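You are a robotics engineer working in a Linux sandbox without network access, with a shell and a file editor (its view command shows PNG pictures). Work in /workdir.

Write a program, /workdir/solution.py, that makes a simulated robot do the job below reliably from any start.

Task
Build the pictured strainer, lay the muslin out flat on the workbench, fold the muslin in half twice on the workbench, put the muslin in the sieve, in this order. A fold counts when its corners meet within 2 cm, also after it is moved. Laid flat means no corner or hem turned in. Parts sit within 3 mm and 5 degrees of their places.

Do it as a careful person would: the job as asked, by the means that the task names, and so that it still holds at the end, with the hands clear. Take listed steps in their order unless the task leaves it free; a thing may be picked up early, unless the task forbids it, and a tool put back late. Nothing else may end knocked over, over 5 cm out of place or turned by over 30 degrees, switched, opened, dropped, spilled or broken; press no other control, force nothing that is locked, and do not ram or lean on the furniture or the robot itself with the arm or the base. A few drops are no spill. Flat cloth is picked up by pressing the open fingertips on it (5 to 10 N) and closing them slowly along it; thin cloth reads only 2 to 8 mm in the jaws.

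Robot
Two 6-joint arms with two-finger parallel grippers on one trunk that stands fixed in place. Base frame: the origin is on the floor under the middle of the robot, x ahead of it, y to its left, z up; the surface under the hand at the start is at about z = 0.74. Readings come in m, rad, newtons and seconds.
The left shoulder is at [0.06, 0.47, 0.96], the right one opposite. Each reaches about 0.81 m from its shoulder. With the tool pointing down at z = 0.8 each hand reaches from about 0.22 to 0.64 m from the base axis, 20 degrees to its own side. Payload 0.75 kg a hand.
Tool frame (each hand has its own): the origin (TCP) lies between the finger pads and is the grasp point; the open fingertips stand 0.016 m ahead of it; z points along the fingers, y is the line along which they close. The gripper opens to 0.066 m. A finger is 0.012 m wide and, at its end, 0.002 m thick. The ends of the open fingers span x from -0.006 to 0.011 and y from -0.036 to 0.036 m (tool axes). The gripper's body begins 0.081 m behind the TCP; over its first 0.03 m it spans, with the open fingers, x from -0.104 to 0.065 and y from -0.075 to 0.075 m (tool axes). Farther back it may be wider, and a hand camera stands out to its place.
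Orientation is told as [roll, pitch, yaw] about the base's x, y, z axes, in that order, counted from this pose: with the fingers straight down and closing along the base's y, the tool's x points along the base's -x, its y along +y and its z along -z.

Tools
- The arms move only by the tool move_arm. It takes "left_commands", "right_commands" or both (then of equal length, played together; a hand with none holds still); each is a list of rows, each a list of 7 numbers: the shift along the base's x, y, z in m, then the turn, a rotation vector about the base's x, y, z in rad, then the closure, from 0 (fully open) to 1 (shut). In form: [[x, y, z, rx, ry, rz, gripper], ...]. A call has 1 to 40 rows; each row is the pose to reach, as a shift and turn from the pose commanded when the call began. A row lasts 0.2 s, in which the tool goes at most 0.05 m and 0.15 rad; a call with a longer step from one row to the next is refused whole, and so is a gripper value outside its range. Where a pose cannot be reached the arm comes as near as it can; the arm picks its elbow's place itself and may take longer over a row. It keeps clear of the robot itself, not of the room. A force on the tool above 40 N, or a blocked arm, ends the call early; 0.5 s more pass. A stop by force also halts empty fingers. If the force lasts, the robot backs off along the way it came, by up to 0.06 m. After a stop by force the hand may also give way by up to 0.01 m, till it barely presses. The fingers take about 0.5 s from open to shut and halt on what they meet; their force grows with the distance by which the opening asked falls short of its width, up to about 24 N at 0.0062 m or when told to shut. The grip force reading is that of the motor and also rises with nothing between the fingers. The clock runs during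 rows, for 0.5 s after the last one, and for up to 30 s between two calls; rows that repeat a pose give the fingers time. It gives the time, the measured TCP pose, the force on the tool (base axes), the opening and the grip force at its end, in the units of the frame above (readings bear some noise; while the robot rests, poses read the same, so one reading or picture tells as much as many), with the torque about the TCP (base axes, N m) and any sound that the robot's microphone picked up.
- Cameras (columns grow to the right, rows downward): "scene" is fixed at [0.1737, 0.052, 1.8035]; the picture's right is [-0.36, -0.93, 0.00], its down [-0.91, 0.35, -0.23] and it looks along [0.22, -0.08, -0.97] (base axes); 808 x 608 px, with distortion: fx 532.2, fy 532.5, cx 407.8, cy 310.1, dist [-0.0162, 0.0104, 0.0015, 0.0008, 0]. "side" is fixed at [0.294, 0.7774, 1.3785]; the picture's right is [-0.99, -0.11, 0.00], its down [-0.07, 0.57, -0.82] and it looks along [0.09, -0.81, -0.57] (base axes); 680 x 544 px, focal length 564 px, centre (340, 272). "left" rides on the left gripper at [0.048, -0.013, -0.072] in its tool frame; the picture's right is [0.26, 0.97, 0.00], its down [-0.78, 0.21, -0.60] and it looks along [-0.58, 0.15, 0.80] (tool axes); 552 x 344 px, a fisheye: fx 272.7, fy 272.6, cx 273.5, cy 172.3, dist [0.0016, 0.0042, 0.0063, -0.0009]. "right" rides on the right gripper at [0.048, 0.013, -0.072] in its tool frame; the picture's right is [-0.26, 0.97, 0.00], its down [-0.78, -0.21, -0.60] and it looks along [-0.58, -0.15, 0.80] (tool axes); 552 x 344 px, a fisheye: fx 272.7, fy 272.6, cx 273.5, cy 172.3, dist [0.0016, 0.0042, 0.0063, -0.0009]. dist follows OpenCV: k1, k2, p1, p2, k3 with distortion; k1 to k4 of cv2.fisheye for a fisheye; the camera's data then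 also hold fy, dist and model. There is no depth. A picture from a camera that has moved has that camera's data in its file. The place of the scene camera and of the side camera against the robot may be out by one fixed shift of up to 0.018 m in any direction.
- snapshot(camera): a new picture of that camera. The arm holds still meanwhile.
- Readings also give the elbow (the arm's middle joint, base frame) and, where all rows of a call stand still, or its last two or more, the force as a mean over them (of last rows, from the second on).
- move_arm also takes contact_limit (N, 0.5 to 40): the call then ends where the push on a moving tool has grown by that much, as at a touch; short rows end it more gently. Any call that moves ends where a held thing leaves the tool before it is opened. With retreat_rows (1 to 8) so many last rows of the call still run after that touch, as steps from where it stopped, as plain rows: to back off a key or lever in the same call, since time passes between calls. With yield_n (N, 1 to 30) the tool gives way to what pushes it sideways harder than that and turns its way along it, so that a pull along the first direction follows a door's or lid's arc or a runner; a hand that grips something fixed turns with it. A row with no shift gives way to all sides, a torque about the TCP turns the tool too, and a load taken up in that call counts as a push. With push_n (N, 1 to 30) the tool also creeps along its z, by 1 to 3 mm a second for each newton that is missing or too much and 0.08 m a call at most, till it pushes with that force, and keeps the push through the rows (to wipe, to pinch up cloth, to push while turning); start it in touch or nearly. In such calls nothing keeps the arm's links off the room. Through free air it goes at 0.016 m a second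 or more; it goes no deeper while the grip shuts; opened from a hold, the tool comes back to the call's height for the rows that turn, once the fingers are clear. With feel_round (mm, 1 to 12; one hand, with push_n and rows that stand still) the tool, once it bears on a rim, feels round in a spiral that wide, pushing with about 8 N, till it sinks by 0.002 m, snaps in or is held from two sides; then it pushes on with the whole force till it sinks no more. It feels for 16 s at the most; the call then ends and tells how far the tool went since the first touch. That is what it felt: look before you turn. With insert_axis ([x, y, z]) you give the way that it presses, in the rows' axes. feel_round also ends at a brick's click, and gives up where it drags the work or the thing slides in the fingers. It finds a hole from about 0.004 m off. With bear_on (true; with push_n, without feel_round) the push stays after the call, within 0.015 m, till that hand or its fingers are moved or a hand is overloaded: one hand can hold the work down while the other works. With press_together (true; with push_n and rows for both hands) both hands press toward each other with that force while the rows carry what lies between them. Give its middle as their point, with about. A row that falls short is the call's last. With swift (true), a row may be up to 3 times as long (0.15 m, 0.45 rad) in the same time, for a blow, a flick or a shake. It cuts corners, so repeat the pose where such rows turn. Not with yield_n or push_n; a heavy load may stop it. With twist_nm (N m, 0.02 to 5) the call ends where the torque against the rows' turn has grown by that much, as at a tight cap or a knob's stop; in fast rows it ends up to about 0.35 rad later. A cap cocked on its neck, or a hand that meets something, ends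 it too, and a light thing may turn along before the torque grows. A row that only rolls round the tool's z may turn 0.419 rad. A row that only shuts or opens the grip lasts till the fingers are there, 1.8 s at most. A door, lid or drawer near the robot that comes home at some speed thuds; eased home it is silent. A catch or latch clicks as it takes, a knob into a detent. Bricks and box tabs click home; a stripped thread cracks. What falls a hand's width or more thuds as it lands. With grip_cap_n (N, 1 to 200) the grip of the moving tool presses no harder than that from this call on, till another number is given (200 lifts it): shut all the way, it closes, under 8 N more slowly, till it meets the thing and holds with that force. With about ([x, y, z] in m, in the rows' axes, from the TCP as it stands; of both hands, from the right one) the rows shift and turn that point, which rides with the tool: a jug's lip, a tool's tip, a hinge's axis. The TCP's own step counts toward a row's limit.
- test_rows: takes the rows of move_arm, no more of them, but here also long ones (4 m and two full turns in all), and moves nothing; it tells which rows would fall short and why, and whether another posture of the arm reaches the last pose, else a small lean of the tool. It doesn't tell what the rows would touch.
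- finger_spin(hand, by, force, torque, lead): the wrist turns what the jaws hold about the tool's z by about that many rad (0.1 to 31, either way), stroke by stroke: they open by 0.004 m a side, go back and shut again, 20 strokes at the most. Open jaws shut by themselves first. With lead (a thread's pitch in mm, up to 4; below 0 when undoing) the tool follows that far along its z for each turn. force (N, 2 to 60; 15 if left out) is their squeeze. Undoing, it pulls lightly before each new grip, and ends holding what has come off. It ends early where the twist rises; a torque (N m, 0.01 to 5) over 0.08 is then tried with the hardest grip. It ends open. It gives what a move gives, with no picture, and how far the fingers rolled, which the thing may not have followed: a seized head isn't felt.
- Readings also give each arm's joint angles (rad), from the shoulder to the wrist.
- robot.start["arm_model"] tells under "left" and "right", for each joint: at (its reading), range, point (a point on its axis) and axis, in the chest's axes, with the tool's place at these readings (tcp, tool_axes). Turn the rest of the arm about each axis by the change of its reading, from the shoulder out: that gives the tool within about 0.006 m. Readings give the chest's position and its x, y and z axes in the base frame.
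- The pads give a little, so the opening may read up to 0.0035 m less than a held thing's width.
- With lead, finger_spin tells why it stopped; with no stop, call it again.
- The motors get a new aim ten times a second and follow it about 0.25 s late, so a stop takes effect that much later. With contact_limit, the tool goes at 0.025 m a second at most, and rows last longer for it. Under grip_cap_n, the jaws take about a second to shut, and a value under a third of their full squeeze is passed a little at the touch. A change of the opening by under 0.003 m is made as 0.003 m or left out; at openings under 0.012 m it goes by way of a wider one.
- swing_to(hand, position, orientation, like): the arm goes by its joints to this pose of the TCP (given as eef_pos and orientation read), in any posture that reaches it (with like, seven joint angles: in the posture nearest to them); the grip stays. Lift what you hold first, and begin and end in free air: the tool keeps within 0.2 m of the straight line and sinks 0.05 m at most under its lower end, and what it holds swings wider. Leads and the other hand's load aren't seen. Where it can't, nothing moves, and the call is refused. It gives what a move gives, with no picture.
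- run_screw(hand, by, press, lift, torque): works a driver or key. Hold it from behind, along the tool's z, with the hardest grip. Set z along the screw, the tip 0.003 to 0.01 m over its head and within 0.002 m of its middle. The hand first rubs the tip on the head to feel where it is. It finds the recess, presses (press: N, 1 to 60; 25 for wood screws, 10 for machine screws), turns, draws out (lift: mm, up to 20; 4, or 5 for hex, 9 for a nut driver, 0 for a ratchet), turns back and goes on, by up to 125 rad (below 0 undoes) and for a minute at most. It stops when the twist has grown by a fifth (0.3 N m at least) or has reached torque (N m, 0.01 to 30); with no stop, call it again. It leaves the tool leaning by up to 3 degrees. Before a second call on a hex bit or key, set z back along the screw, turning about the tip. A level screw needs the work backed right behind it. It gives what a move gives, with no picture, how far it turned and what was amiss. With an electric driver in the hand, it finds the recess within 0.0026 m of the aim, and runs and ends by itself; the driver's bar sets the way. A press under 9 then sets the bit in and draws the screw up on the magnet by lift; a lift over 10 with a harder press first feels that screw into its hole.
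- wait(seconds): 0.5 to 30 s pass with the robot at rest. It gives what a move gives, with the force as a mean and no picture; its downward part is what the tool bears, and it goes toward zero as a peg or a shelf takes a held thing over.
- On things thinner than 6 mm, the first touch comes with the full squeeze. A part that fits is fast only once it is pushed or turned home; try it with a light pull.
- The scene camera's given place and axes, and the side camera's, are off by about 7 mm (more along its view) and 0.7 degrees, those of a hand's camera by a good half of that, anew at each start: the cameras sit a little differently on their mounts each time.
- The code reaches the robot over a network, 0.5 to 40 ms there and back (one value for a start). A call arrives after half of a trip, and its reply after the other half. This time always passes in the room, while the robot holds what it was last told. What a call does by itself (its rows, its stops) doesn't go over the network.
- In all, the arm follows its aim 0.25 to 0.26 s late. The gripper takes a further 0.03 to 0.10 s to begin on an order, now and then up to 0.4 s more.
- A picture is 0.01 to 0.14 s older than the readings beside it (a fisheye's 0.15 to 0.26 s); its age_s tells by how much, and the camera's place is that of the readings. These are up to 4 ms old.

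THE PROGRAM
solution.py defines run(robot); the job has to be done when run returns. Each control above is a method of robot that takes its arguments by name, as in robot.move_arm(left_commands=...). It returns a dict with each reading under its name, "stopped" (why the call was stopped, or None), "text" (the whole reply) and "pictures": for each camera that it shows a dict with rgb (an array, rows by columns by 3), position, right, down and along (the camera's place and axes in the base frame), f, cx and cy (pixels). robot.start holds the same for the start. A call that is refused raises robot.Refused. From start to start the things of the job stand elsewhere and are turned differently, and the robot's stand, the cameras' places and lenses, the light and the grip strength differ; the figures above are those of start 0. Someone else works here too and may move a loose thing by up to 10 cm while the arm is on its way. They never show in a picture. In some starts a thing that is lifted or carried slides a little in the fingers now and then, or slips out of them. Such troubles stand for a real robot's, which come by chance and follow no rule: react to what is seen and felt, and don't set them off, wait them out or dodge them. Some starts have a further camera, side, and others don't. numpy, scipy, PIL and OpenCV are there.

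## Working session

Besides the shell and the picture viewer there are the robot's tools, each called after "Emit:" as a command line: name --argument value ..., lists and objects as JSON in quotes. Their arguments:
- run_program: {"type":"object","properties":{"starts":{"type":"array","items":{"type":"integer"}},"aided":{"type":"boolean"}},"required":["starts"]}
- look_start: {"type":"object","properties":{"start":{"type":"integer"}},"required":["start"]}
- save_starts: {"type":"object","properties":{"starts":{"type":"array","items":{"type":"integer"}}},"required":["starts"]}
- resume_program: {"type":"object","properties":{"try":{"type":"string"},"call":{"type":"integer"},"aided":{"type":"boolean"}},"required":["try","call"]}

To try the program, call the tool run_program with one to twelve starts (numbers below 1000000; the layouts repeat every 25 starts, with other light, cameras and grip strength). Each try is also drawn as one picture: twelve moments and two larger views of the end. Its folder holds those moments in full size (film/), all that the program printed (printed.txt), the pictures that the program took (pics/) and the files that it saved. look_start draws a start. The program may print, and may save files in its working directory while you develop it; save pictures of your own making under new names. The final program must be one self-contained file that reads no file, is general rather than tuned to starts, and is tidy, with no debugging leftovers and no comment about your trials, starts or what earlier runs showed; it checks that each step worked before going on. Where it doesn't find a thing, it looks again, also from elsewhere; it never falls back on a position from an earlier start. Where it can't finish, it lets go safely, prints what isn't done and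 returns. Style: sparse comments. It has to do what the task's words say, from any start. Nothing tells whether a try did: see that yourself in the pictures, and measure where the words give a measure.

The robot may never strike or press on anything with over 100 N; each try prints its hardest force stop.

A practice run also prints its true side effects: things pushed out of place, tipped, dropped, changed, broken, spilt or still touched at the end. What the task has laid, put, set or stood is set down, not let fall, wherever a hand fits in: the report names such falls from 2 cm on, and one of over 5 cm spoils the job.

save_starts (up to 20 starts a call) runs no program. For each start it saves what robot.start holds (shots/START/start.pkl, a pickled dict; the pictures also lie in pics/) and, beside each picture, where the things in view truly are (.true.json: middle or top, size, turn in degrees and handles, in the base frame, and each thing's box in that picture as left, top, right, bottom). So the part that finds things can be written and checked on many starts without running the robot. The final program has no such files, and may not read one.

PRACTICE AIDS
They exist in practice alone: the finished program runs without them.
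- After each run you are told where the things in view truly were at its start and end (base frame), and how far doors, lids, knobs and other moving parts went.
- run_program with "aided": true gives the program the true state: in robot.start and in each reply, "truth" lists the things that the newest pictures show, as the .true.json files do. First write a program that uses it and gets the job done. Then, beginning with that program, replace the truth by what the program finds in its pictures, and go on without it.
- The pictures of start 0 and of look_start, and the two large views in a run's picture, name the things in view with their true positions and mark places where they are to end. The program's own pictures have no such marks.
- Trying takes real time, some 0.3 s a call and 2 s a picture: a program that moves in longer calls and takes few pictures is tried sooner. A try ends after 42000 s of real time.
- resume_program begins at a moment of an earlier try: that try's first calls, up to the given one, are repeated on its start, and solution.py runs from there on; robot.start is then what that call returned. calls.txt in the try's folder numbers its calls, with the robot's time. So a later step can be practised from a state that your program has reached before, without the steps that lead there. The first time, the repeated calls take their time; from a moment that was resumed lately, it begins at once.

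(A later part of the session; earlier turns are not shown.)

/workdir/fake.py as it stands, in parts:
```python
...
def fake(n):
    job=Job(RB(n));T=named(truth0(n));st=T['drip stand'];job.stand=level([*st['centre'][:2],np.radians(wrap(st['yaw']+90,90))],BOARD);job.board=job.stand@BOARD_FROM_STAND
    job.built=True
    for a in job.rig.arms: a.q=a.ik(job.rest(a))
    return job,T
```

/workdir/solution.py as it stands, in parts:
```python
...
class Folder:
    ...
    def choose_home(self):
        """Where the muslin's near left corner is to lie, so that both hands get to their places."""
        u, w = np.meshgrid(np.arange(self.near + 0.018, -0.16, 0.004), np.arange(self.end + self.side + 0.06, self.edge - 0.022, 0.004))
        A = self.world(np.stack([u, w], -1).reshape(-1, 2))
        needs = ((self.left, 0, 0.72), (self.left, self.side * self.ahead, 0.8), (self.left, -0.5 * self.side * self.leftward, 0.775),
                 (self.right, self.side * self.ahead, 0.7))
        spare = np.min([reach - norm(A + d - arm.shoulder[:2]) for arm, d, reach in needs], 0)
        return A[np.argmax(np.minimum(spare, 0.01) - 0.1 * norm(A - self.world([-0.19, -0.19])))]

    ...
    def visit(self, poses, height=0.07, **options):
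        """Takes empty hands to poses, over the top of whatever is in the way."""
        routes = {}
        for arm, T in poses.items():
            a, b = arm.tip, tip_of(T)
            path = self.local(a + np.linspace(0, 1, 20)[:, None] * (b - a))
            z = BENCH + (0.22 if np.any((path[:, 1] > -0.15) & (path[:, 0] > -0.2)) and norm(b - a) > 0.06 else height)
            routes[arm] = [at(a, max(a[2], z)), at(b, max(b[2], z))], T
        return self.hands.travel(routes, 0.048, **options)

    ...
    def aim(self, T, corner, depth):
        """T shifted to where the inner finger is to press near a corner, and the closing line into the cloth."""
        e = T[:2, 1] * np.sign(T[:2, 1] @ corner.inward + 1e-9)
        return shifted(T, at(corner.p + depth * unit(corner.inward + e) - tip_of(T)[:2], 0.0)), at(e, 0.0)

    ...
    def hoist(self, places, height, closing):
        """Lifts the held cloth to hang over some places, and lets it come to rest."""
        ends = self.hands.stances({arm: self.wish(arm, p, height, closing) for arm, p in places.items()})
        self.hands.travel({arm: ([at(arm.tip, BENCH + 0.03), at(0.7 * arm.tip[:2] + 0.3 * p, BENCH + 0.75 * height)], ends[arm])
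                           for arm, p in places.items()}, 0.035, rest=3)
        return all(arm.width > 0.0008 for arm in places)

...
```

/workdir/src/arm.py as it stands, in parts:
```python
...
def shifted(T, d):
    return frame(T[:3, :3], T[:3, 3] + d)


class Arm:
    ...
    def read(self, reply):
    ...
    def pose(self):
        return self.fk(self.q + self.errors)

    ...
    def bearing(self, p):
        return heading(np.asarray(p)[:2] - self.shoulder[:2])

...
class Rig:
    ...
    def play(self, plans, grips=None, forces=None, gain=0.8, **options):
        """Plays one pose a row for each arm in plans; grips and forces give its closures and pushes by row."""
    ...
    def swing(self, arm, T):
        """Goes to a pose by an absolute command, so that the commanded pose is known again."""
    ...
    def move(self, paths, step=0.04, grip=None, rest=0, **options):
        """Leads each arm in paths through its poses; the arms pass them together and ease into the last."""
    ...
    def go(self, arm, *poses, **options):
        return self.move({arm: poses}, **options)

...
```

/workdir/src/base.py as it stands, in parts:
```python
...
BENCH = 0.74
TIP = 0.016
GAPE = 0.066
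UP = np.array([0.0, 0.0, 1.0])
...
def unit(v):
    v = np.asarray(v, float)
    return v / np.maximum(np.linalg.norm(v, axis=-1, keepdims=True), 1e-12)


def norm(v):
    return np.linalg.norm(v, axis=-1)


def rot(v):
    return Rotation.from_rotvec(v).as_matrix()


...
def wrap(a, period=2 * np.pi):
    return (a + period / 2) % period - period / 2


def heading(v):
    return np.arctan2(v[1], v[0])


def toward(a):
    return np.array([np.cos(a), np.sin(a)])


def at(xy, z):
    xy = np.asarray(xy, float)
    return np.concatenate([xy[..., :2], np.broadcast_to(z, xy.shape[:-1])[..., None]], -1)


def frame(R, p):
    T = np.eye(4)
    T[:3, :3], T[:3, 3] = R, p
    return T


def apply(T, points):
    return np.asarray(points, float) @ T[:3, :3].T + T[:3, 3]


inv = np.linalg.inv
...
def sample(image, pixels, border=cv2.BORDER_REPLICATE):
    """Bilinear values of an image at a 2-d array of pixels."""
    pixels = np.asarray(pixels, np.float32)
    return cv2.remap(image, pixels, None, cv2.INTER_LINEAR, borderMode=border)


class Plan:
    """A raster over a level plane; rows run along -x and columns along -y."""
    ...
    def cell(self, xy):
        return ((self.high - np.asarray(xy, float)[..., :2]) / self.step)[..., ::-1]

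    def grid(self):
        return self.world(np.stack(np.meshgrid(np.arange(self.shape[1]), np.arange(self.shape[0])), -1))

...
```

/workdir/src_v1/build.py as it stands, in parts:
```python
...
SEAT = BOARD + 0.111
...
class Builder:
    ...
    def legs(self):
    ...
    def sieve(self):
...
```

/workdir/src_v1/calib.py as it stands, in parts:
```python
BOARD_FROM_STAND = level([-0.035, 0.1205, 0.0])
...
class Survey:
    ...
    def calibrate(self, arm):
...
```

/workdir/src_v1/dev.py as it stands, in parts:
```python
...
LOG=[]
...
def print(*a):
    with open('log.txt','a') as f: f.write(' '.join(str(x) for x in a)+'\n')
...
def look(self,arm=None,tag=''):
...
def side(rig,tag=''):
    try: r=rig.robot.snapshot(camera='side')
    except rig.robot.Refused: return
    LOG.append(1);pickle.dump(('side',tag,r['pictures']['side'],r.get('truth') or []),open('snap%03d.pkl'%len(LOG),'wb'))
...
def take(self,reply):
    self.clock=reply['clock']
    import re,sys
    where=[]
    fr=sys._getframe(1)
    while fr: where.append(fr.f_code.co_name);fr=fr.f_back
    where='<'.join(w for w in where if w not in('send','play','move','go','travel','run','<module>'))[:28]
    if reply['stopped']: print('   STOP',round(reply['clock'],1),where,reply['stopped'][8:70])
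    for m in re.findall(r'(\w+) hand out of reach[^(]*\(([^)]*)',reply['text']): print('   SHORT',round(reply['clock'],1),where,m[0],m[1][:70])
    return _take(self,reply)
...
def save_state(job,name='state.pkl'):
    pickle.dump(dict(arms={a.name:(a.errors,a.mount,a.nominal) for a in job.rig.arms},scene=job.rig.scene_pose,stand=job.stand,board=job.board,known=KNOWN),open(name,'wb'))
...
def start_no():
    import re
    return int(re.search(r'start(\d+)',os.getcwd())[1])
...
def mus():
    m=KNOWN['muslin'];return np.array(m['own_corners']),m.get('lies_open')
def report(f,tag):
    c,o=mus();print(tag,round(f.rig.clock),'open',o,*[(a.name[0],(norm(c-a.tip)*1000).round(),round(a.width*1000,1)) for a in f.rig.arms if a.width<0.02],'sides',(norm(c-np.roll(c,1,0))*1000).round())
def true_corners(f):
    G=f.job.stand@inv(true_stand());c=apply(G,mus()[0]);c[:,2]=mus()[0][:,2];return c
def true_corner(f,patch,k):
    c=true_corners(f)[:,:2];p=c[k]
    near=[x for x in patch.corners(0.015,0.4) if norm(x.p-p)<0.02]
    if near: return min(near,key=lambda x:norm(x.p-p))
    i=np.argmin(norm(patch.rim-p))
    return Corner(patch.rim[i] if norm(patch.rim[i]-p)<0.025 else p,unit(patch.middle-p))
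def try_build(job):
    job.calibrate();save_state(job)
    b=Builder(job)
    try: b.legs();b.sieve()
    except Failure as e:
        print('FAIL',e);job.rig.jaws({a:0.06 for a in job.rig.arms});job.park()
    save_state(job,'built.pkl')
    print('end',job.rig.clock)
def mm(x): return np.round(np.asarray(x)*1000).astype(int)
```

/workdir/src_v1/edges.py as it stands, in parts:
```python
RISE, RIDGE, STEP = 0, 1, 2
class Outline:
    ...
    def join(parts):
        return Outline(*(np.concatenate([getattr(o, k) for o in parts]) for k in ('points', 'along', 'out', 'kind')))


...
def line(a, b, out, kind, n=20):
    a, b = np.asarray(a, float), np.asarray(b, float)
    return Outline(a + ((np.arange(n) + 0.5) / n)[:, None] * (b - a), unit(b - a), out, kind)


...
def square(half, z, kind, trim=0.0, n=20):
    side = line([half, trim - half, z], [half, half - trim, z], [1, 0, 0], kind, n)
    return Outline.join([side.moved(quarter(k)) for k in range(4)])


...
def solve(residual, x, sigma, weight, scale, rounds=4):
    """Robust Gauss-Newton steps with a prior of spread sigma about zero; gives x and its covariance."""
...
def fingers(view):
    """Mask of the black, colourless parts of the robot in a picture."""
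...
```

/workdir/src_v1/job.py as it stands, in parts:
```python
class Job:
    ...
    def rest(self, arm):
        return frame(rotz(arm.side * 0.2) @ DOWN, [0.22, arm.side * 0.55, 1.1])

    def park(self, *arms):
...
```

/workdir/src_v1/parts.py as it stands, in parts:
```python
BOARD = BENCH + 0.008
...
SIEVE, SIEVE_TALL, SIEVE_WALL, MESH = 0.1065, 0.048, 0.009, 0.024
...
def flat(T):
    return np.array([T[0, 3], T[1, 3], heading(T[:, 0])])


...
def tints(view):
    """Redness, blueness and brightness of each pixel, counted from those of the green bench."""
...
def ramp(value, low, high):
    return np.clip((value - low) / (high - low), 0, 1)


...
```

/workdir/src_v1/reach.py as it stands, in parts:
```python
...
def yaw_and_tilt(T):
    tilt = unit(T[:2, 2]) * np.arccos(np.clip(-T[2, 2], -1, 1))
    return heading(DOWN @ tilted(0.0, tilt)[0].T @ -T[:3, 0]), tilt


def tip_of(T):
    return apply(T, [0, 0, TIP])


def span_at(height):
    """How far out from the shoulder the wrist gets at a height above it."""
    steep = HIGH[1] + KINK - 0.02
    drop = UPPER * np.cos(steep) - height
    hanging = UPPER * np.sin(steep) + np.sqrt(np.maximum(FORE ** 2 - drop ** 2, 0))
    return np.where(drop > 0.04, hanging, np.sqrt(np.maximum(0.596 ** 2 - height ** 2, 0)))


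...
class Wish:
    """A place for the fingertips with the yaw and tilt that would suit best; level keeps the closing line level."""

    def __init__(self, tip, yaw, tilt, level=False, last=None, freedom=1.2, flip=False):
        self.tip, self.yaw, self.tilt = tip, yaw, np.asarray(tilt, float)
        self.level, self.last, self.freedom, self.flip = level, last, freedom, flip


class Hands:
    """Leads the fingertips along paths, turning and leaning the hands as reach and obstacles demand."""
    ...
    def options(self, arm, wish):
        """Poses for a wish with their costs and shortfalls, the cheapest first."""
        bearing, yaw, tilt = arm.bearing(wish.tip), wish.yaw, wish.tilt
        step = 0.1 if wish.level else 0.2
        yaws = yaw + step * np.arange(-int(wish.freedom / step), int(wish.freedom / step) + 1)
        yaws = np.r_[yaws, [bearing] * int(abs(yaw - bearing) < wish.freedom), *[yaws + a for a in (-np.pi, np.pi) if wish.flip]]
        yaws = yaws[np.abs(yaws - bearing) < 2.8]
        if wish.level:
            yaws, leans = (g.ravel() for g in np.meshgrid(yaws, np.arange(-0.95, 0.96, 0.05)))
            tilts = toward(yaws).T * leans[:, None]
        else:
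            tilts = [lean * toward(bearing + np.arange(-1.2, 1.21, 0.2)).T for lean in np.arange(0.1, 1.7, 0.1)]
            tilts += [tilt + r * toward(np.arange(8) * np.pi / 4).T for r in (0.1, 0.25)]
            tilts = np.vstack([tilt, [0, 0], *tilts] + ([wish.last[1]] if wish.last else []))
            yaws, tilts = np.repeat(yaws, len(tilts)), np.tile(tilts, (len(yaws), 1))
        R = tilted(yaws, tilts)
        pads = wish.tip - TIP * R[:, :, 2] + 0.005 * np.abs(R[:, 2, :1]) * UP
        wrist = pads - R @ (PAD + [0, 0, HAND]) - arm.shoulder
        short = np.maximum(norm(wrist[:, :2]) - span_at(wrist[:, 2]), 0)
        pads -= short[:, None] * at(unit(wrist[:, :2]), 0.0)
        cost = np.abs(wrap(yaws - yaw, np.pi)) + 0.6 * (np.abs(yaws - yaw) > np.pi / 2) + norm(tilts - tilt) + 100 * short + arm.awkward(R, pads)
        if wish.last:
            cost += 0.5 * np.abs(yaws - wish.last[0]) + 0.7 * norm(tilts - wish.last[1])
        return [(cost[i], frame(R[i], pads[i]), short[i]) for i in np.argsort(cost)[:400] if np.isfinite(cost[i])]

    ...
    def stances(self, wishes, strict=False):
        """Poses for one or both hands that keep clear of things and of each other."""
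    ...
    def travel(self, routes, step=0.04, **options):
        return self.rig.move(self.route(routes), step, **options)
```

```bash
cd /workdir && cat > src/cloth.py <<'P'


SIDE = 0.272


def cross(a, b):
    return a[..., 0] * b[..., 1] - a[..., 1] * b[..., 0]


def creamy(view):
    """How much each pixel looks like the muslin rather than the bench, the wood or the robot."""
    a, b, light = tints(view).transpose(2, 0, 1)
    return ramp(a, 0.04, 0.18) * ramp(a - 0.5 * b, 0.44, 0.36) * ramp(light - 3 * b, -1.1, -0.7)


def largest(mask):
    labels, n = ndimage.label(cv2.morphologyEx(mask.astype(np.uint8), cv2.MORPH_OPEN, np.ones((3, 3), np.uint8)))
    return ndimage.binary_fill_holes(labels == 1 + np.argmax(np.bincount(labels.ravel())[1:])) if n else None


class Corner:
    """A point of a silhouette, the direction into the cloth, and the angle that the outline turns by there."""

    def __init__(self, p, inward, turn=np.pi / 2):
        self.p, self.inward, self.turn = p, inward, turn


class Patch:
    """The muslin's silhouette, as an anticlockwise line of points a millimetre apart; free marks those beside bare bench."""

    def __init__(self, plan, mask, bare):
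        self.area = mask.sum() * plan.step ** 2
        self.middle = plan.world(np.argwhere(mask).mean(0)[::-1])
        rim = max(cv2.findContours(mask.astype(np.uint8), cv2.RETR_EXTERNAL, cv2.CHAIN_APPROX_NONE)[0], key=len)[:, 0]
        rim = ndimage.gaussian_filter1d(plan.world(rim), 1.5, axis=0, mode='wrap')
        rim = rim if cross(rim, np.roll(rim, -1, 0)).sum() > 0 else rim[::-1]
        rim = np.vstack([rim, rim[:1]])
        run = np.r_[0, np.cumsum(norm(np.diff(rim, axis=0)))]
        self.rim = np.stack([np.interp(np.arange(0, run[-1], 0.001), run, rim[:, k]) for k in (0, 1)], -1)
        self.along = unit(np.roll(self.rim, -4, 0) - np.roll(self.rim, 4, 0))
        outside = self.rim + 0.005 * self.along[:, ::-1] * [1, -1]
        self.free = sample(bare.astype(np.float32), plan.cell(outside)[None], cv2.BORDER_CONSTANT)[0] > 0.5

    def corners(self, n=15, least=0.5):
        back, ahead = np.roll(self.rim, n, 0) - self.rim, np.roll(self.rim, -n, 0) - self.rim
        turn = np.arctan2(cross(-back, ahead), np.sum(-back * ahead, -1))
        peaks = np.flatnonzero((turn == ndimage.maximum_filter1d(turn, 2 * n - 5, mode='wrap')) & (turn > least))
        return [Corner(self.rim[i], unit(unit(back[i]) + unit(ahead[i])), turn[i]) for i in peaks]

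    def edge(self, a, b, reach, trim=0.15):
        """The points of the outline that run along the middle of a line."""
        way = unit(b - a)
        share = (self.rim - a) @ way / norm(b - a)
        return self.rim[self.free & (np.abs(share - 0.5) < 0.5 - trim) & (np.abs(cross(way, self.rim - a)) < reach) & (self.along @ way > 0.8)]

    def quad(self, first):
        """Where the four sides would meet if they ran on straight, anticlockwise from the corner that lies furthest one way."""
        box = cv2.boxPoints(cv2.minAreaRect(np.float32(self.rim * 1000))).astype(float) / 1000
        box = box if cross(box[1] - box[0], box[2] - box[1]) > 0 else box[::-1]
        box, lines = np.roll(box, -np.argmax(box @ first), 0), []
        for a, b in zip(box, np.roll(box, -1, 0)):
            points = self.edge(a, b, 0.05)
            fit = cv2.fitLine(np.float32((points if len(points) > 30 else np.array([a, b])) * 1000), cv2.DIST_L1, 0, 0.01, 0.01).ravel()
            lines.append((fit[2:].astype(float) / 1000, fit[:2].astype(float)))
        return np.array([p + d * cross(q - p, e) / cross(d, e) for (p, d), (q, e) in zip(lines, lines[-1:] + lines[:-1])])

    def tip(self, p, inward):
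        """The outermost point of the outline along a line through p."""
        return Corner(self.rim[np.argmin((self.rim - p) @ inward + 0.7 * np.abs(cross(inward, self.rim - p)))], inward)

    def tips(self, quad):
        return [self.tip(p, unit(unit(quad[k - 1] - p) + unit(quad[k - 3] - p))) for k, p in enumerate(quad)]
P
python3 - <<'P'
s=open('/workdir/src/reach.py').read()
s=s.replace('''    def __init__(self, tip, yaw, tilt, level=False, last=None, freedom=1.2, flip=False):
        self.tip, self.yaw, self.tilt = tip, yaw, np.asarray(tilt, float)
        self.level, self.last, self.freedom, self.flip = level, last, freedom, flip''','''    def __init__(self, tip, yaw, tilt, level=False, last=None, turns=(-1.2, 1.2), flip=False):
        self.tip, self.yaw, self.tilt = tip, yaw, np.asarray(tilt, float)
        self.level, self.last, self.turns, self.flip = level, last, turns, flip''')
s=s.replace('''        yaws = yaw + step * np.arange(-int(wish.freedom / step), int(wish.freedom / step) + 1)
        yaws = np.r_[yaws, [bearing] * int(abs(yaw - bearing) < wish.freedom), *[yaws + a for a in (-np.pi, np.pi) if wish.flip]]
''','''        yaws = yaw + step * np.arange(round(wish.turns[0] / step), round(wish.turns[1] / step) + 1)
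        yaws = np.r_[yaws, [bearing] * int(yaws[0] < bearing < yaws[-1]), *[yaws + a for a in (-np.pi, np.pi) if wish.flip]]
''')
s=s.replace("np.maximum(norm(wrist[:, :2]) - span_at(wrist[:, 2]), 0)","np.maximum(norm(wrist[:, :2]) - np.minimum(span_at(wrist[:, 2] - 0.02 * wish.level), span_at(wrist[:, 2]) - 0.012 * wish.level), 0)")
open('/workdir/src/reach.py','w').write(s)
P
cat > src/fold.py <<'P'


class Grip:
    """Where a hand took the cloth, its closing line into the cloth, and the yaw that has it square to the held edge."""

    def __init__(self, p, e, square):
        self.p, self.e, self.square = p, e, square


class Folder:
    NEAR, FAR, EDGE, END = -0.232, 0.17, -0.12, -0.55

    def __init__(self, job):
        self.job, self.rig = job, job.rig
        self.left, self.right = job.rig.arms
        self.bench = job.board @ inv(BOARD_FROM_STAND)
        self.ahead, self.leftward = self.bench[:2, 0], self.bench[:2, 1]
        self.plan = Plan(self.bench[:2, 3] + [-0.34, -0.66], self.bench[:2, 3] + [0.28, -0.02], 0.001)
        u, w = self.local(self.plan.grid()).transpose(2, 0, 1)
        self.zone = (u > self.NEAR) & (u < self.FAR) & (w < self.EDGE) & (w > self.END)
        self.hands = Hands(self.rig, self.obstacles())
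        self.home = self.choose_home()
        self.grips = {}

    def world(self, uw):
        return apply(self.bench, at(uw, 0.0))[..., :2]

    def local(self, xy):
        return apply(inv(self.bench), at(xy, 0.0))[..., :2]

    def obstacles(self):
        tall = SEAT - BOARD + SIEVE_TALL
        strainer = [square(SIEVE, z, STEP, n=16).points for z in (tall, tall - 0.024, tall - 0.048, 0.02)]
        strainer += [[[a * 0.1, b * 0.1, z] for a in (-1, 1) for b in (-1, 1) for z in np.arange(0.03, 0.11, 0.015)]]
        around = [np.linspace([self.NEAR, self.END, 0.045], [self.FAR, self.END, 0.045], 30), np.linspace([-0.18, -0.06, 0.012], [-0.18, 0.18, 0.012], 16)]
        around += [np.linspace([self.FAR + 0.02 + 0.3 * z, self.END, z], [self.FAR + 0.02 + 0.3 * z, 0.1, z], 40) for z in (0.05, 0.12, 0.19, 0.26)]
        return np.vstack([apply(self.job.stand, np.vstack(strainer)), apply(self.bench, np.vstack(around))])

    def choose_home(self):
        """Where the muslin's near left corner is to lie, so that both hands get to their places."""
        u, w = np.meshgrid(np.arange(self.NEAR + 0.016, -0.16, 0.004), np.arange(self.END + SIDE + 0.04, self.EDGE - 0.02, 0.004))
        A = self.world(np.stack([u, w], -1).reshape(-1, 2))
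        needs = ((self.left, 0, 0.68), (self.left, SIDE * self.ahead, 0.775), (self.left, -0.5 * SIDE * self.leftward, 0.765),
                 (self.right, SIDE * self.ahead, 0.69))
        spare = np.min([reach - norm(A + d - arm.shoulder[:2]) for arm, d, reach in needs], 0)
        return A[np.argmax(np.minimum(spare, 0) - 0.1 * norm(A - self.world([-0.195, -0.18])) - np.maximum(0.25 - A[:, 0], 0))]

    def patch(self, view, plan, zone, height):
        mask = largest((plan.draw(view, BENCH + height, creamy(view)) > 0.5) & zone)
        bare = plan.draw(view, BENCH + height, ramp(tints(view)[..., 0], 0.13, 0.07))
        return None if mask is None else Patch(plan, mask, bare)

    def see(self, tag=''):
        return self.patch(self.rig.look(None, tag), self.plan, self.zone, 0.003)

    def see_corner(self, arm, corner):
        """The corner as the hand's camera shows it from close above."""
        view, plan = self.rig.look(arm, 'above'), Plan(corner.p - 0.06, corner.p + 0.06, 0.0005)
        patch = self.patch(view, plan, plan.draw(view, BENCH + 0.002, 1 - fingers(view)) > 0, 0.002)
        if patch is None:
            return corner
        seen = patch.tip(corner.p, corner.inward)
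        i = np.argmin(norm(patch.rim - seen.p))
        good = norm(seen.p - corner.p) < 0.012 and patch.free[np.arange(i - 5, i + 6) % len(patch.free)].mean() > 0.7
        return seen if good else corner

    def wish(self, arm, xy, height, yaw=None, **options):
        """Fingertips over a place, leaning a little away from the other hand."""
        yaw = arm.bearing(xy) if yaw is None else yaw
        facing = self.facing(arm, xy)
        return Wish(at(xy, BENCH + height), yaw, 0.25 * np.cos(yaw - facing) * toward(yaw), **options)

    def facing(self, arm, xy):
        return heading(toward(arm.bearing(xy)) - 0.5 * arm.side * self.leftward)

    def visit(self, poses, height=0.07, **options):
        """Takes empty hands to poses, over the top of whatever is in the way."""
        routes = {}
        for arm, T in poses.items():
            a, b = arm.tip, tip_of(T)
            path = self.local(a + np.linspace(0, 1, 20)[:, None] * (b - a))
            z = BENCH + (0.22 if np.any((path[:, 1] > -0.15) & (path[:, 0] > -0.2)) and norm(b - a) > 0.06 else height)
            routes[arm] = [at(a, max(a[2], z)), at(b, max(b[2], z))], T
        return self.hands.travel(routes, 0.048, **options)

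    def withdraw(self, *arms):
        spots = {self.left: self.world([-0.25, 0.11]), self.right: self.world([-0.15, -0.58])}
        poses = self.hands.stances({arm: self.wish(arm, spots[arm], 0.25) for arm in arms or self.rig.arms})
        self.visit(poses, 0.1, grip=0.2)
        for arm, T in poses.items():
            if not arm.synced:
                self.rig.swing(arm, T)

    def aim(self, T, corner, depth):
        """T shifted to where the inner finger is to press near a corner, and the closing line into the cloth."""
        e = T[:2, 1] * np.sign(T[:2, 1] @ corner.inward + 1e-9)
        return shifted(T, at(corner.p + depth * unit(corner.inward + e) - tip_of(T)[:2], 0.0)), at(e, 0.0)

    def grasps(self, corners, closing, depth):
        wishes = {}
        for arm, c in corners.items():
            turn = np.clip(wrap(heading(closing) - heading(c.inward), np.pi), -0.7, 0.7)
            p, facing = c.p + depth * toward(heading(c.inward) + turn / 2), self.facing(arm, c.p)
            yaw = facing + wrap(heading(c.inward) + turn - np.pi / 2 - facing, np.pi)
            wishes[arm] = self.wish(arm, p, 0, yaw, level=True, turns=(-1.05 - turn, 1.05 - turn), flip=True)
        return {arm: self.aim(T, corners[arm], depth) for arm, T in self.hands.stances(wishes, True).items()}

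    def can_pinch(self, corners, closing):
        try:
            return bool(self.grasps(corners, closing, 0.026))
        except Failure:
            return False

    def pinch(self, corners, closing, depth, layers):
        """Presses one finger on each corner and the other on the bench beside it, and shuts them."""
        rig, gap, follow = self.rig, depth + 0.009, self.follow
        grasps = self.grasps(corners, closing, depth)
        self.visit({arm: shifted(T, 0.03 * UP - 0.02 * at(T[:2, 2], 0.0) - gap / 2 * e) for arm, (T, e) in grasps.items()}, grip=0.2)
        for arm, corner in corners.items():
            T, e = self.aim(grasps[arm][0], self.see_corner(arm, corner), depth)
            yaw = arm.bearing(T[:3, 3]) + wrap(yaw_and_tilt(T)[0] - arm.bearing(T[:3, 3]))
            self.grips[arm] = Grip(tip_of(T)[:2], e, yaw + wrap(heading(closing) - heading(e)))
            R = rot(-(0.0005 + 0.0013 * layers) / gap * np.cross(UP, e)) @ T[:3, :3]
            grasps[arm] = frame(R, tip_of(T) - TIP * R[:, 2]), e
        rig.move({arm: [shifted(T, z * UP - gap / 2 * e) for z in (0.02, 0.004)] for arm, (T, e) in grasps.items()}, 0.02, grip=1 - gap / GAPE)
        push = np.r_[0, 0.5, np.ones(9), 0.3][:, None] * -6.0 * UP
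        shut = np.r_[0, 0, 0, np.linspace(0, 1, 7)[1:], 1, 1, 1]
        rig.play({arm: [shifted(T, (follow * s - 1) * gap / 2 * e) for s in shut] for arm, (T, e) in grasps.items()},
                 {arm: 1 - (1 - shut) * gap / GAPE for arm in grasps}, {arm: push for arm in grasps}, dogged=True)
        rig.move({arm: [shifted(T, 0.012 * UP)] for arm, (T, e) in grasps.items()}, 0.012, dogged=True, gain=0)
        for arm in grasps: rig.look(arm, 'pinched')
        dev_pinch(self, grasps)

    def holds(self, arm):
        return arm.grip == 1 and arm.width > 0.001

    def take(self, corners, closing, depth=0.024, layers=1):
        for more in (0.0, 0.005, 0.011):
            self.pinch(corners, closing, depth + more, layers)
            corners = {arm: c for arm, c in corners.items() if not self.holds(arm)}
            if not corners:
                return True
            self.release(*corners)
        return False

    def release(self, *arms):
        """Opens the hands away from the cloth, so that its tips fall outward."""
        track = [(0.004, 0), (0.008, 0), (0.008, 0), (0.012, 0.01), (0.015, 0.04)]
        outward = {arm: at(unit(arm.pose[:2, 1]), 0.0) * -np.sign(arm.pose[:2, 1] @ self.grips[arm].e[:2]) for arm in arms}
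        self.rig.play({arm: [shifted(arm.pose, d * outward[arm] + z * UP) for d, z in track] for arm in arms},
                      {arm: [1 - 0.024 / GAPE] * len(track) for arm in arms}, gain=0, dogged=True)

    def lead(self, tracks, step=0.035, ends=None, **options):
        """Leads hands that hold cloth through places over the bench; tells whether they still hold it."""
        ends = ends or self.hands.stances({arm: self.wish(arm, way[-1][:2], way[-1][2], self.grips[arm].square, level=way[-1][2] < 0.03)
                                           for arm, way in tracks.items()})
        self.hands.travel({arm: ([p + BENCH * UP for p in way[:-1]], ends[arm]) for arm, way in tracks.items()}, step, **options)
        return all(map(self.holds, tracks))

    def draw(self, starts, way, track, step=0.03, **options):
        """Leads hands along a track of distances from their starts along a way, and heights."""
        return self.lead({arm: [at(p + d * way, h) for d, h in track] for arm, p in starts.items()}, step, **options)

    def hoist(self, places, height):
        """Lifts the held cloth to hang over some places, and lets it come to rest."""
        return self.lead({arm: [at(arm.tip, 0.03), at(0.6 * arm.tip[:2] + 0.4 * p, 0.7 * height), at(p, height)] for arm, p in places.items()}, rest=4)

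    def put_down(self):
        """Lays whatever still hangs from the hands on the bench, and lets go."""
        arms = [arm for arm in self.rig.arms if arm.grip == 1]
        spots = {self.left: self.home + 0.02 * (self.ahead - self.leftward), self.right: self.home + 0.02 * self.ahead - 0.22 * self.leftward}
        if any(arm.tip[2] > BENCH + 0.03 for arm in arms):
            self.lead({arm: [at(spots[arm], 0.015)] for arm in arms})
        if arms:
            self.release(*arms)
        self.withdraw()

    def fetch(self, corner):
        """Drags a corner to where the left hand gets at it."""
        arm = self.right
        if self.take({arm: corner}, corner.inward):
            self.lead({arm: [at(arm.tip, 0.025), at(self.home + 0.03 * (self.ahead - self.leftward), 0.015)]})

    def lay(self):
        """Hangs the cloth from both hands and draws it out over the bench toward the robot."""
        ends = {self.left: self.home + 0.02 * self.ahead - 0.012 * self.leftward, self.right: self.home + 0.02 * self.ahead - (SIDE - 0.014) * self.leftward}
        length = SIDE - 0.018
        drag = max([0.0] + [d for d in np.arange(0, 0.07, 0.005) if norm(ends[self.left] + (length + d) * self.ahead - self.left.shoulder[:2]) < 0.8
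                            and self.local(ends[self.left])[0] + length + d < self.FAR - 0.03])
        if self.hoist({arm: p + (length + drag) * self.ahead for arm, p in ends.items()}, length + 0.03):
            dev_hang(self, drag)
            self.draw(ends, self.ahead, [(length + drag, length + 0.008), (length + 0.5 * drag - 0.01, length - 0.006), (length - 0.02, length - 0.02),
                                         (0.3 * length, 0.33 * length), (0.02, 0.024), (0, 0.012)])

    def flatness(self, patch):
        """The quad round the cloth, its tips, how far each tip is turned in, and whether it all lies flat."""
        quad = patch.quad(self.leftward - self.ahead)
        tips = patch.tips(quad)
        lack = np.array([(c.p - p) @ c.inward for c, p in zip(tips, quad)])
        sides = norm(quad - np.roll(quad, 1, 0))
        return quad, tips, lack, patch.area > 0.93 * SIDE ** 2 and sides.min() > SIDE - 0.02 and lack.max() < 0.014

    def spread(self, patch):
        left, right = self.rig.arms
        if patch.area > 0.6 * SIDE ** 2:
            first, second = self.flatness(patch)[1][:2]
        else:
            corners = patch.corners()
            first = max(corners, key=lambda c: c.p @ (0.5 * self.leftward - 0.85 * self.ahead) + 0.012 * c.turn)
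            second = max(corners, key=lambda c: -c.p @ self.leftward + 0.004 * c.turn)
        if not self.can_pinch({left: first}, self.ahead):
            return self.fetch(first)
        if self.can_pinch({left: first, right: second}, self.ahead):
            held = self.take({left: first, right: second}, self.ahead)
        else:
            held = self.take({left: first}, self.ahead) and self.lead({left: [at(self.home + 0.01 * self.ahead, 0.015)]})
            if held:
                second = max(self.see('second').corners(), key=lambda c: -c.p @ self.leftward + 0.004 * c.turn)
                held = self.take({right: second}, self.ahead)
        if held:
            self.lay()

    def flatten(self, tries=8):
        for _ in range(tries):
            patch = self.see('state')
            dev_state(self, patch)
            if self.flatness(patch)[3]:
                break
            self.spread(patch)
            self.put_down()
        return self.see('flat')

    def hem(self, a, b, way):
        """Where the two ends of the lower layer's hem have come to lie, given where they should."""
        patch = self.see('half')
        a, b = (a, b) if cross(b - a, way) > 0 else (b, a)
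        rows, misses, mid = [], [], (a + b) / 2
        for p, q in ((a, b), (b, b + 0.1 * way), (a + 0.1 * way, a)):
            points, normal = patch.edge(p, q, 0.045), unit(q - p)[::-1] * [-1, 1]
            rows += [[*normal, cross(x - mid, normal)] for x in points]
            misses += list((points - p) @ normal)
        self.hem_count = len(rows)
        if len(rows) < 20:
            return lambda p: p
        x, _ = solve(lambda x: np.array(rows) @ x - misses, np.zeros(3), [0.02, 0.02, 0.04], np.full(len(rows), 2e4), 0.02, 2)
        x, _ = solve(lambda x: np.array(rows) @ x - misses, x, [0.02, 0.02, 0.04], np.full(len(rows), 2e4), 0.005)
        return lambda p: p + x[:2] + x[2] * (p - mid)[..., ::-1] * [-1, 1]

    def fold(self, patch, k, across, way, layers):
        """Lifts the edge from the near left corner to corner k, lays the lower half of the cloth down and the upper half back on it."""
        left, right = self.rig.arms
        quad, tips = self.flatness(patch)[:2]
        edge = unit(quad[k] - quad[0])
        inward = edge[::-1] * [-1, 1] * np.sign(cross(across, way))
        length = (norm(quad[-k] - quad[0]) + norm(quad[2] - quad[k])) / 2
        if not self.take({left: tips[0], right: tips[k]}, inward, 0.024, layers):
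            return False
        inset = {arm: (self.grips[arm].p - quad[0]) @ np.array([edge, inward]).T for arm in (left, right)}
        ends = {arm: self.home + a * across + b * way for arm, (a, b) in inset.items()}
        places = {arm: self.home + a * across for arm, (a, b) in inset.items()}
        drop, half = length - np.mean([b for a, b in inset.values()]), length / 2
        for arm in ends:
            self.grips[arm].square += wrap(heading(way) - heading(inward))
        grasped = {arm: yaw_and_tilt(arm.pose) for arm in ends}
        if not self.hoist({arm: p - 0.012 * way for arm, p in places.items()}, drop + 0.025):
            return False
        dev_hang(self, 0)
        if not self.draw(places, way, [(-0.012, drop + 0.004), (0.002, drop - 0.006), (0.025, drop - 0.022), (half + 0.006, drop - half)], 0.025):
            return False
        hem = np.array([self.home, self.home + norm(quad[k] - quad[0]) * across])
        moved = self.hem(*hem, way)
        dev_half(self, hem, moved(hem), across, way)
        ends = {arm: moved(p) for arm, p in ends.items()}
        poses = self.hands.stances({arm: Wish(at(p, BENCH + 0.008 + 0.003 * layers), *grasped[arm], level=True) for arm, p in ends.items()})
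        return self.draw(ends, way, [(0.55 * half, 0.62 * half), (0.018, 0.026), (0, 0.01)], 0.025, ends=poses)

    def sieve_ways(self, arm, grip, length):
        """Ways to lay hanging cloth in the sieve: cost, direction, and the hand's poses at the start and at the end."""
        middle, mesh = self.job.stand[:2, 3], SEAT + MESH - BENCH
        for k in range(4):
            way = toward(heading(self.job.stand[:, 0]) + k * np.pi / 2)
            yaw = arm.bearing(middle) + wrap(grip.square + heading(-way) - heading(grip.e) - arm.bearing(middle))
            try:
                start = self.hands.stances({arm: self.wish(arm, middle - 0.075 * way, mesh + length + 0.01, yaw)}, True)
                cost = self.hands.cost
                end = self.hands.stances({arm: self.wish(arm, middle + (length - 0.068) * way, mesh + 0.012, yaw, level=True, turns=(-0.5, 0.5))}, True)
                yield cost + self.hands.cost + 0.3 * abs(yaw - grip.square), way, start, end
            except Failure:
                pass

    def carry(self, patch):
        """Takes the packet by the middle of its last fold and lays it in the sieve."""
        quad = self.flatness(patch)[0]
        inward = unit(quad[3] - quad[2])[::-1] * [-1, 1]
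        spine = patch.tip((quad[2] + quad[3]) / 2, inward)
        middle, mesh, length = self.job.stand[:2, 3], SEAT + MESH - BENCH, SIDE / 2 - 0.02
        arms = [arm for arm in (self.right, self.left) if norm(middle - arm.shoulder[:2]) < 0.74 and self.can_pinch({arm: spine}, inward)]
        if not arms or not self.take({arms[0]: spine}, inward, 0.028, 4):
            return False
        arm = arms[0]
        self.grips[arm].e = at(inward, 0.0)
        _, way, start, end = min(self.sieve_ways(arm, self.grips[arm], length), key=lambda o: o[0])
        top, first = mesh + length + 0.06, middle - 0.075 * way
        print('carry', arm.name, way.round(1))
        if not self.lead({arm: [at(arm.tip[:2] + 0.05 * inward, 0.08), at(arm.tip[:2] + 0.07 * inward, top), at(first, top), at(first, top)]}, ends=start, rest=4):
            return False
        dev_hang(self, 0)
        self.draw({arm: first}, way, [(0.012, mesh + length - 0.006), (0.6 * length, mesh + 0.45 * length), (length + 0.007, mesh + 0.012)], 0.025, ends=end)
        self.grips[arm].e = at(-way, 0.0)
        self.release(arm)
        return True
P
python3 - <<'P'
s=open('/workdir/src/dev.py').read()
a=s.index("def report(");b=s.index("def true_corners")
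s=s[:a]+s[b:]
a=s.index("def true_corner(f");b=s.index("def try_build")
s=s[:a]+s[b:]
s=s.replace("reply['stopped'][8:70]","reply['stopped'][8:52]").replace("m[1][:70]","m[1][:30]")
s+='''
def ordered(f):
    c=true_corners(f);loc=f.local(c[:,:2]);return c[[int(np.argmax(loc@d)) for d in ([-1,1],[-1,-1],[1,-1],[1,1])]]
def dev_pinch(f,grasps):
    c=true_corners(f)
    print('  pinch',*[f'{a.name[0]} w{a.width*1000:.1f} tip{np.sort(mm(norm(c-a.tip)))[:2]} e{np.degrees(heading(e)-heading(f.ahead)):.0f}' for a,(T,e) in grasps.items()],'#',len(LOG))
def dev_hang(f,drag):
    f.see('hang');side(f.rig,'hang');c=true_corners(f)
    print('  hang',round(f.rig.clock),'drag',mm(drag),'z',mm(np.sort(c[:,2])-BENCH),*[f'{a.name[0]} w{a.width*1000:.1f} h{mm(a.tip[2]-BENCH)}' for a in f.rig.arms if a.grip==1])
def dev_state(f,patch):
    quad,tips,lack,ok=f.flatness(patch);c=ordered(f)
    if patch.area<.5*SIDE**2: return print('state',round(f.rig.clock),'open',mus()[1],'#',len(LOG))
    print('state',round(f.rig.clock),'open',mus()[1],'area',round(patch.area/SIDE**2,2),'sides',mm(norm(quad-np.roll(quad,-1,0))),'lack',mm(lack),'true',mm([(x[:2]-p)@t.inward for x,p,t in zip(c,quad,tips)]),'z',mm(c[:,2]-BENCH),ok,'#',len(LOG))
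def dev_half(f,hem,seen,across,way):
    side(f.rig,'half');c=true_corners(f);B=np.array([across,way]).T;low=c[np.argsort(c[:,2])[:2]];low=low[np.argsort(low[:,:2]@across)]
    print('  half n',f.hem_count,'seen',mm((seen-f.home)@B).ravel(),'true',mm((low[:,:2]-f.home)@B).ravel(),'#',len(LOG))
def dev_tips(f,tag):
    p=f.see(tag);c=true_corners(f);loc=f.local(c[:,:2])-f.local(f.home)
    print(tag.upper(),round(f.rig.clock),*[mm([*x,z-BENCH]) for x,z in sorted(zip(loc,c[:,2]),key=lambda t:t[0][0])],'gaps',np.sort(mm(norm(c[:,None]-c)[np.triu_indices(4,1)])),'#',len(LOG))
    return p
'''
open('/workdir/src/dev.py','w').write(s)
s=open('/workdir/src/build.py').read()
import re
s=s.replace("print(","trace_build(")
open('/workdir/src/build.py','w').write(s)
open('/workdir/src/dev.py','a').write('''def trace_build(*a):
    with open('build.txt','a') as f: f.write(' '.join(str(x) for x in a)+'\\n')
''')
P
cat > src/exp14.py <<'P'

def run(robot):
    job=Job(robot);rig=job.rig
    job.calibrate();save_state(job)
    b=Builder(job)
    try: b.legs();b.sieve()
    except Failure as e:
        print('FAIL',e);return
    save_state(job,'built.pkl');print('built',round(rig.clock))
    cloth(job)
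def cloth(job):
    f=Folder(job);f.follow=float(start_no()%2);rig=job.rig
    print('home',mm(f.local(f.home)),'follow',f.follow)
    try:
        f.withdraw()
        patch=f.flatten(3)
        dev_state(f,patch)
        if patch.area<.8*SIDE**2: return
        ok=f.fold(patch,3,f.ahead,-f.leftward,1);f.put_down();patch=dev_tips(f,'fold1')
        if not ok: return
        ok=f.fold(patch,1,-f.leftward,f.ahead,2);f.put_down();patch=dev_tips(f,'fold2')
        if not ok: return
        ok=f.carry(patch);job.park();dev_tips(f,'end')
    except Failure as e:
        import traceback;print('FAIL',e,f.hands.why,[x.name for x in traceback.extract_tb(e.__traceback__)])
P
cat > t27.py <<'P'
from fake import *
import sys
def d(T): y,t=yaw_and_tilt(T);return f'{np.degrees(y):.0f}/{norm(t):.1f}'
for n in range(25):
    job,T=fake(n)
    f=Folder(job);L,R=job.rig.arms;u,w=f.ahead,f.leftward;H=f.home
    out=[n,(f.local(H)*1000).round(),f'x{H[0]:.2f} L{norm(H-L.shoulder[:2]):.2f}/{norm(H+SIDE*u-L.shoulder[:2]):.2f}']
    NL=Corner(H,unit(u-w));NR=Corner(H-SIDE*w,unit(u+w));FL=Corner(H+SIDE*u,unit(-u-w));NC=Corner(H-SIDE/2*w,unit(u+w));SP=Corner(H+SIDE/2*u-SIDE/4*w,-u)
    for tag,cs,cl in (('lay',{L:NL,R:NR},u),('f1',{L:NL,R:FL},-w),('f2',{L:NL,R:NC},u),('cR',{R:SP},-u),('cL',{L:SP},-u)):
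        try:
            g=f.grasps(cs,cl,.024);out+=[tag,*[d(P) for P,e in g.values()]]
            if tag[0]=='c':
                a=list(cs)[0];P,e=g[a];y=yaw_and_tilt(P)[0]
                out+=[len(list(f.sieve_ways(a,Grip(0,at(-u,0.),y+wrap(heading(cl)-heading(e))),.116))),f'{norm(job.stand[:2,3]-a.shoulder[:2]):.2f}']
        except Failure as e: out+=[tag,'NO']
    print(*out)
P
time python3 t27.py
```

```text
0 [-200. -154.] x0.28 L0.64/0.77 lay -71/0.4 96/0.2 f1 -71/0.4 19/0.4 f2 -71/0.5 96/0.6 cR 91/0.2 4 0.65 cL NO
1 [-216. -142.] x0.32 L0.66/0.82 lay -88/0.6 90/0.2 f1 -77/0.6 -79/0.2 f2 -88/0.6 90/0.4 cR 85/0.2 4 0.66 cL NO
2 [-216. -238.] x0.31 L0.53/0.71 lay -98/0.2 92/0.2 f1 2/0.4 15/0.6 f2 -98/0.8 92/0.2 cR 87/0.2 0 0.85 cL -93/0.6 4 0.54
3 [-216. -142.] x0.33 L0.66/0.81 lay -83/0.6 95/0.2 f1 -78/0.7 72/0.6 f2 NO cR 90/0.2 3 0.69 cL NO
4 [-196. -182.] x0.30 L0.59/0.74 lay -92/0.3 98/0.2 f1 -9/0.4 -2/0.5 f2 -92/0.2 98/0.8 cR 93/0.2 2 0.73 cL -53/0.7 4 0.55
5 [-196. -182.] x0.30 L0.53/0.70 lay -96/0.3 94/0.2 f1 4/0.1 17/0.5 f2 -96/0.2 105/0.8 cR 89/0.2 0 0.77 cL -91/0.5 4 0.53
6 [-216. -142.] x0.28 L0.66/0.78 lay -79/0.6 99/0.1 f1 -68/0.6 -58/0.2 f2 -85/0.6 99/0.4 cR 94/0.2 4 0.63 cL NO
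7 [-208. -146.] x0.30 L0.63/0.77 lay -81/0.4 97/0.1 f1 -70/0.4 20/0.6 f2 -81/0.6 97/0.5 cR 92/0.2 4 0.67 cL NO
8 [-212. -158.] x0.29 L0.62/0.78 lay -92/0.4 92/0.3 f1 -75/0.4 9/0.4 f2 -98/0.7 92/0.3 cR 87/0.2 3 0.67 cL NO
9 [-212. -142.] x0.25 L0.65/0.79 lay -88/0.5 107/0.6 f1 -88/0.6 -44/0.4 f2 -94/0.6 96/0.4 cR 85/0.2 4 0.60 cL NO
10 [-196. -182.] x0.28 L0.60/0.74 lay -93/0.3 97/0.2 f1 -16/0.4 -3/0.3 f2 -93/0.2 103/0.8 cR 92/0.2 2 0.71 cL -59/0.7 4 0.55
11 [-208. -186.] x0.29 L0.53/0.69 lay -94/0.3 96/0.2 f1 6/0.2 19/0.6 f2 -94/0.2 107/0.8 cR 91/0.2 0 0.79 cL -89/0.4 4 0.52
12 [-216. -142.] x0.28 L0.64/0.79 lay -93/0.5 91/0.3 f1 -76/0.5 -55/0.3 f2 -93/0.6 91/0.5 cR 86/0.2 4 0.64 cL NO
13 [-196. -182.] x0.30 L0.59/0.72 lay -89/0.3 101/0.2 f1 -6/0.4 1/0.5 f2 -89/0.2 101/0.8 cR 96/0.2 2 0.73 cL -55/0.6 4 0.53
14 [-212. -198.] x0.29 L0.53/0.69 lay -95/0.3 95/0.2 f1 5/0.1 18/0.5 f2 -101/0.6 95/0.5 cR 90/0.2 0 0.80 cL -90/0.4 4 0.52
15 [-216. -142.] x0.30 L0.67/0.80 lay -80/0.6 98/0.1 f1 -69/0.7 -71/0.2 f2 -80/0.6 98/0.4 cR 93/0.2 4 0.64 cL NO
16 [-216. -202.] x0.29 L0.52/0.68 lay -93/0.3 97/0.2 f1 7/0.2 14/0.6 f2 -93/0.3 103/0.8 cR 92/0.2 0 0.80 cL -88/0.4 4 0.51
17 [-196. -182.] x0.32 L0.60/0.73 lay -89/0.3 101/0.2 f1 -12/0.4 1/0.6 f2 -89/0.2 101/0.8 cR 96/0.2 2 0.74 cL -55/0.7 4 0.55
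18 [-196. -182.] x0.28 L0.63/0.76 lay -93/0.4 97/0.2 f1 -70/0.4 -3/0.2 f2 -93/0.4 97/0.6 cR 92/0.2 3 0.68 cL NO
19 [-196. -170.] x0.29 L0.63/0.77 lay -71/0.4 96/0.2 f1 -71/0.4 2/0.2 f2 NO cR 91/0.2 3 0.67 cL NO
20 [-196. -182.] x0.29 L0.52/0.69 lay -97/0.2 93/0.2 f1 3/0.2 16/0.6 f2 NO cR 88/0.3 0 0.79 cL -92/0.4 4 0.52
21 [-196. -182.] x0.28 L0.59/0.73 lay -92/0.3 98/0.1 f1 -15/0.4 -2/0.3 f2 -92/0.2 104/0.8 cR 93/0.2 2 0.71 cL -53/0.7 4 0.54
22 [-216. -158.] x0.27 L0.62/0.77 lay -95/0.4 89/0.0 f1 -78/0.3 12/0.3 f2 -101/0.7 100/0.4 cR 84/0.2 3 0.67 cL NO
23 [-204. -186.] x0.32 L0.59/0.72 lay -88/0.3 102/0.2 f1 0/0.6 8/0.6 f2 -88/0.5 102/0.6 cR 97/0.2 0 0.76 cL -54/0.7 4 0.54
24 [-196. -182.] x0.29 L0.62/0.76 lay -96/0.4 94/0.2 f1 -19/0.6 -6/0.2 f2 -96/0.4 94/0.6 cR 89/0.2 3 0.70 cL NO
real	0m8.839s
user	0m8.524s
sys	0m0.280s
```

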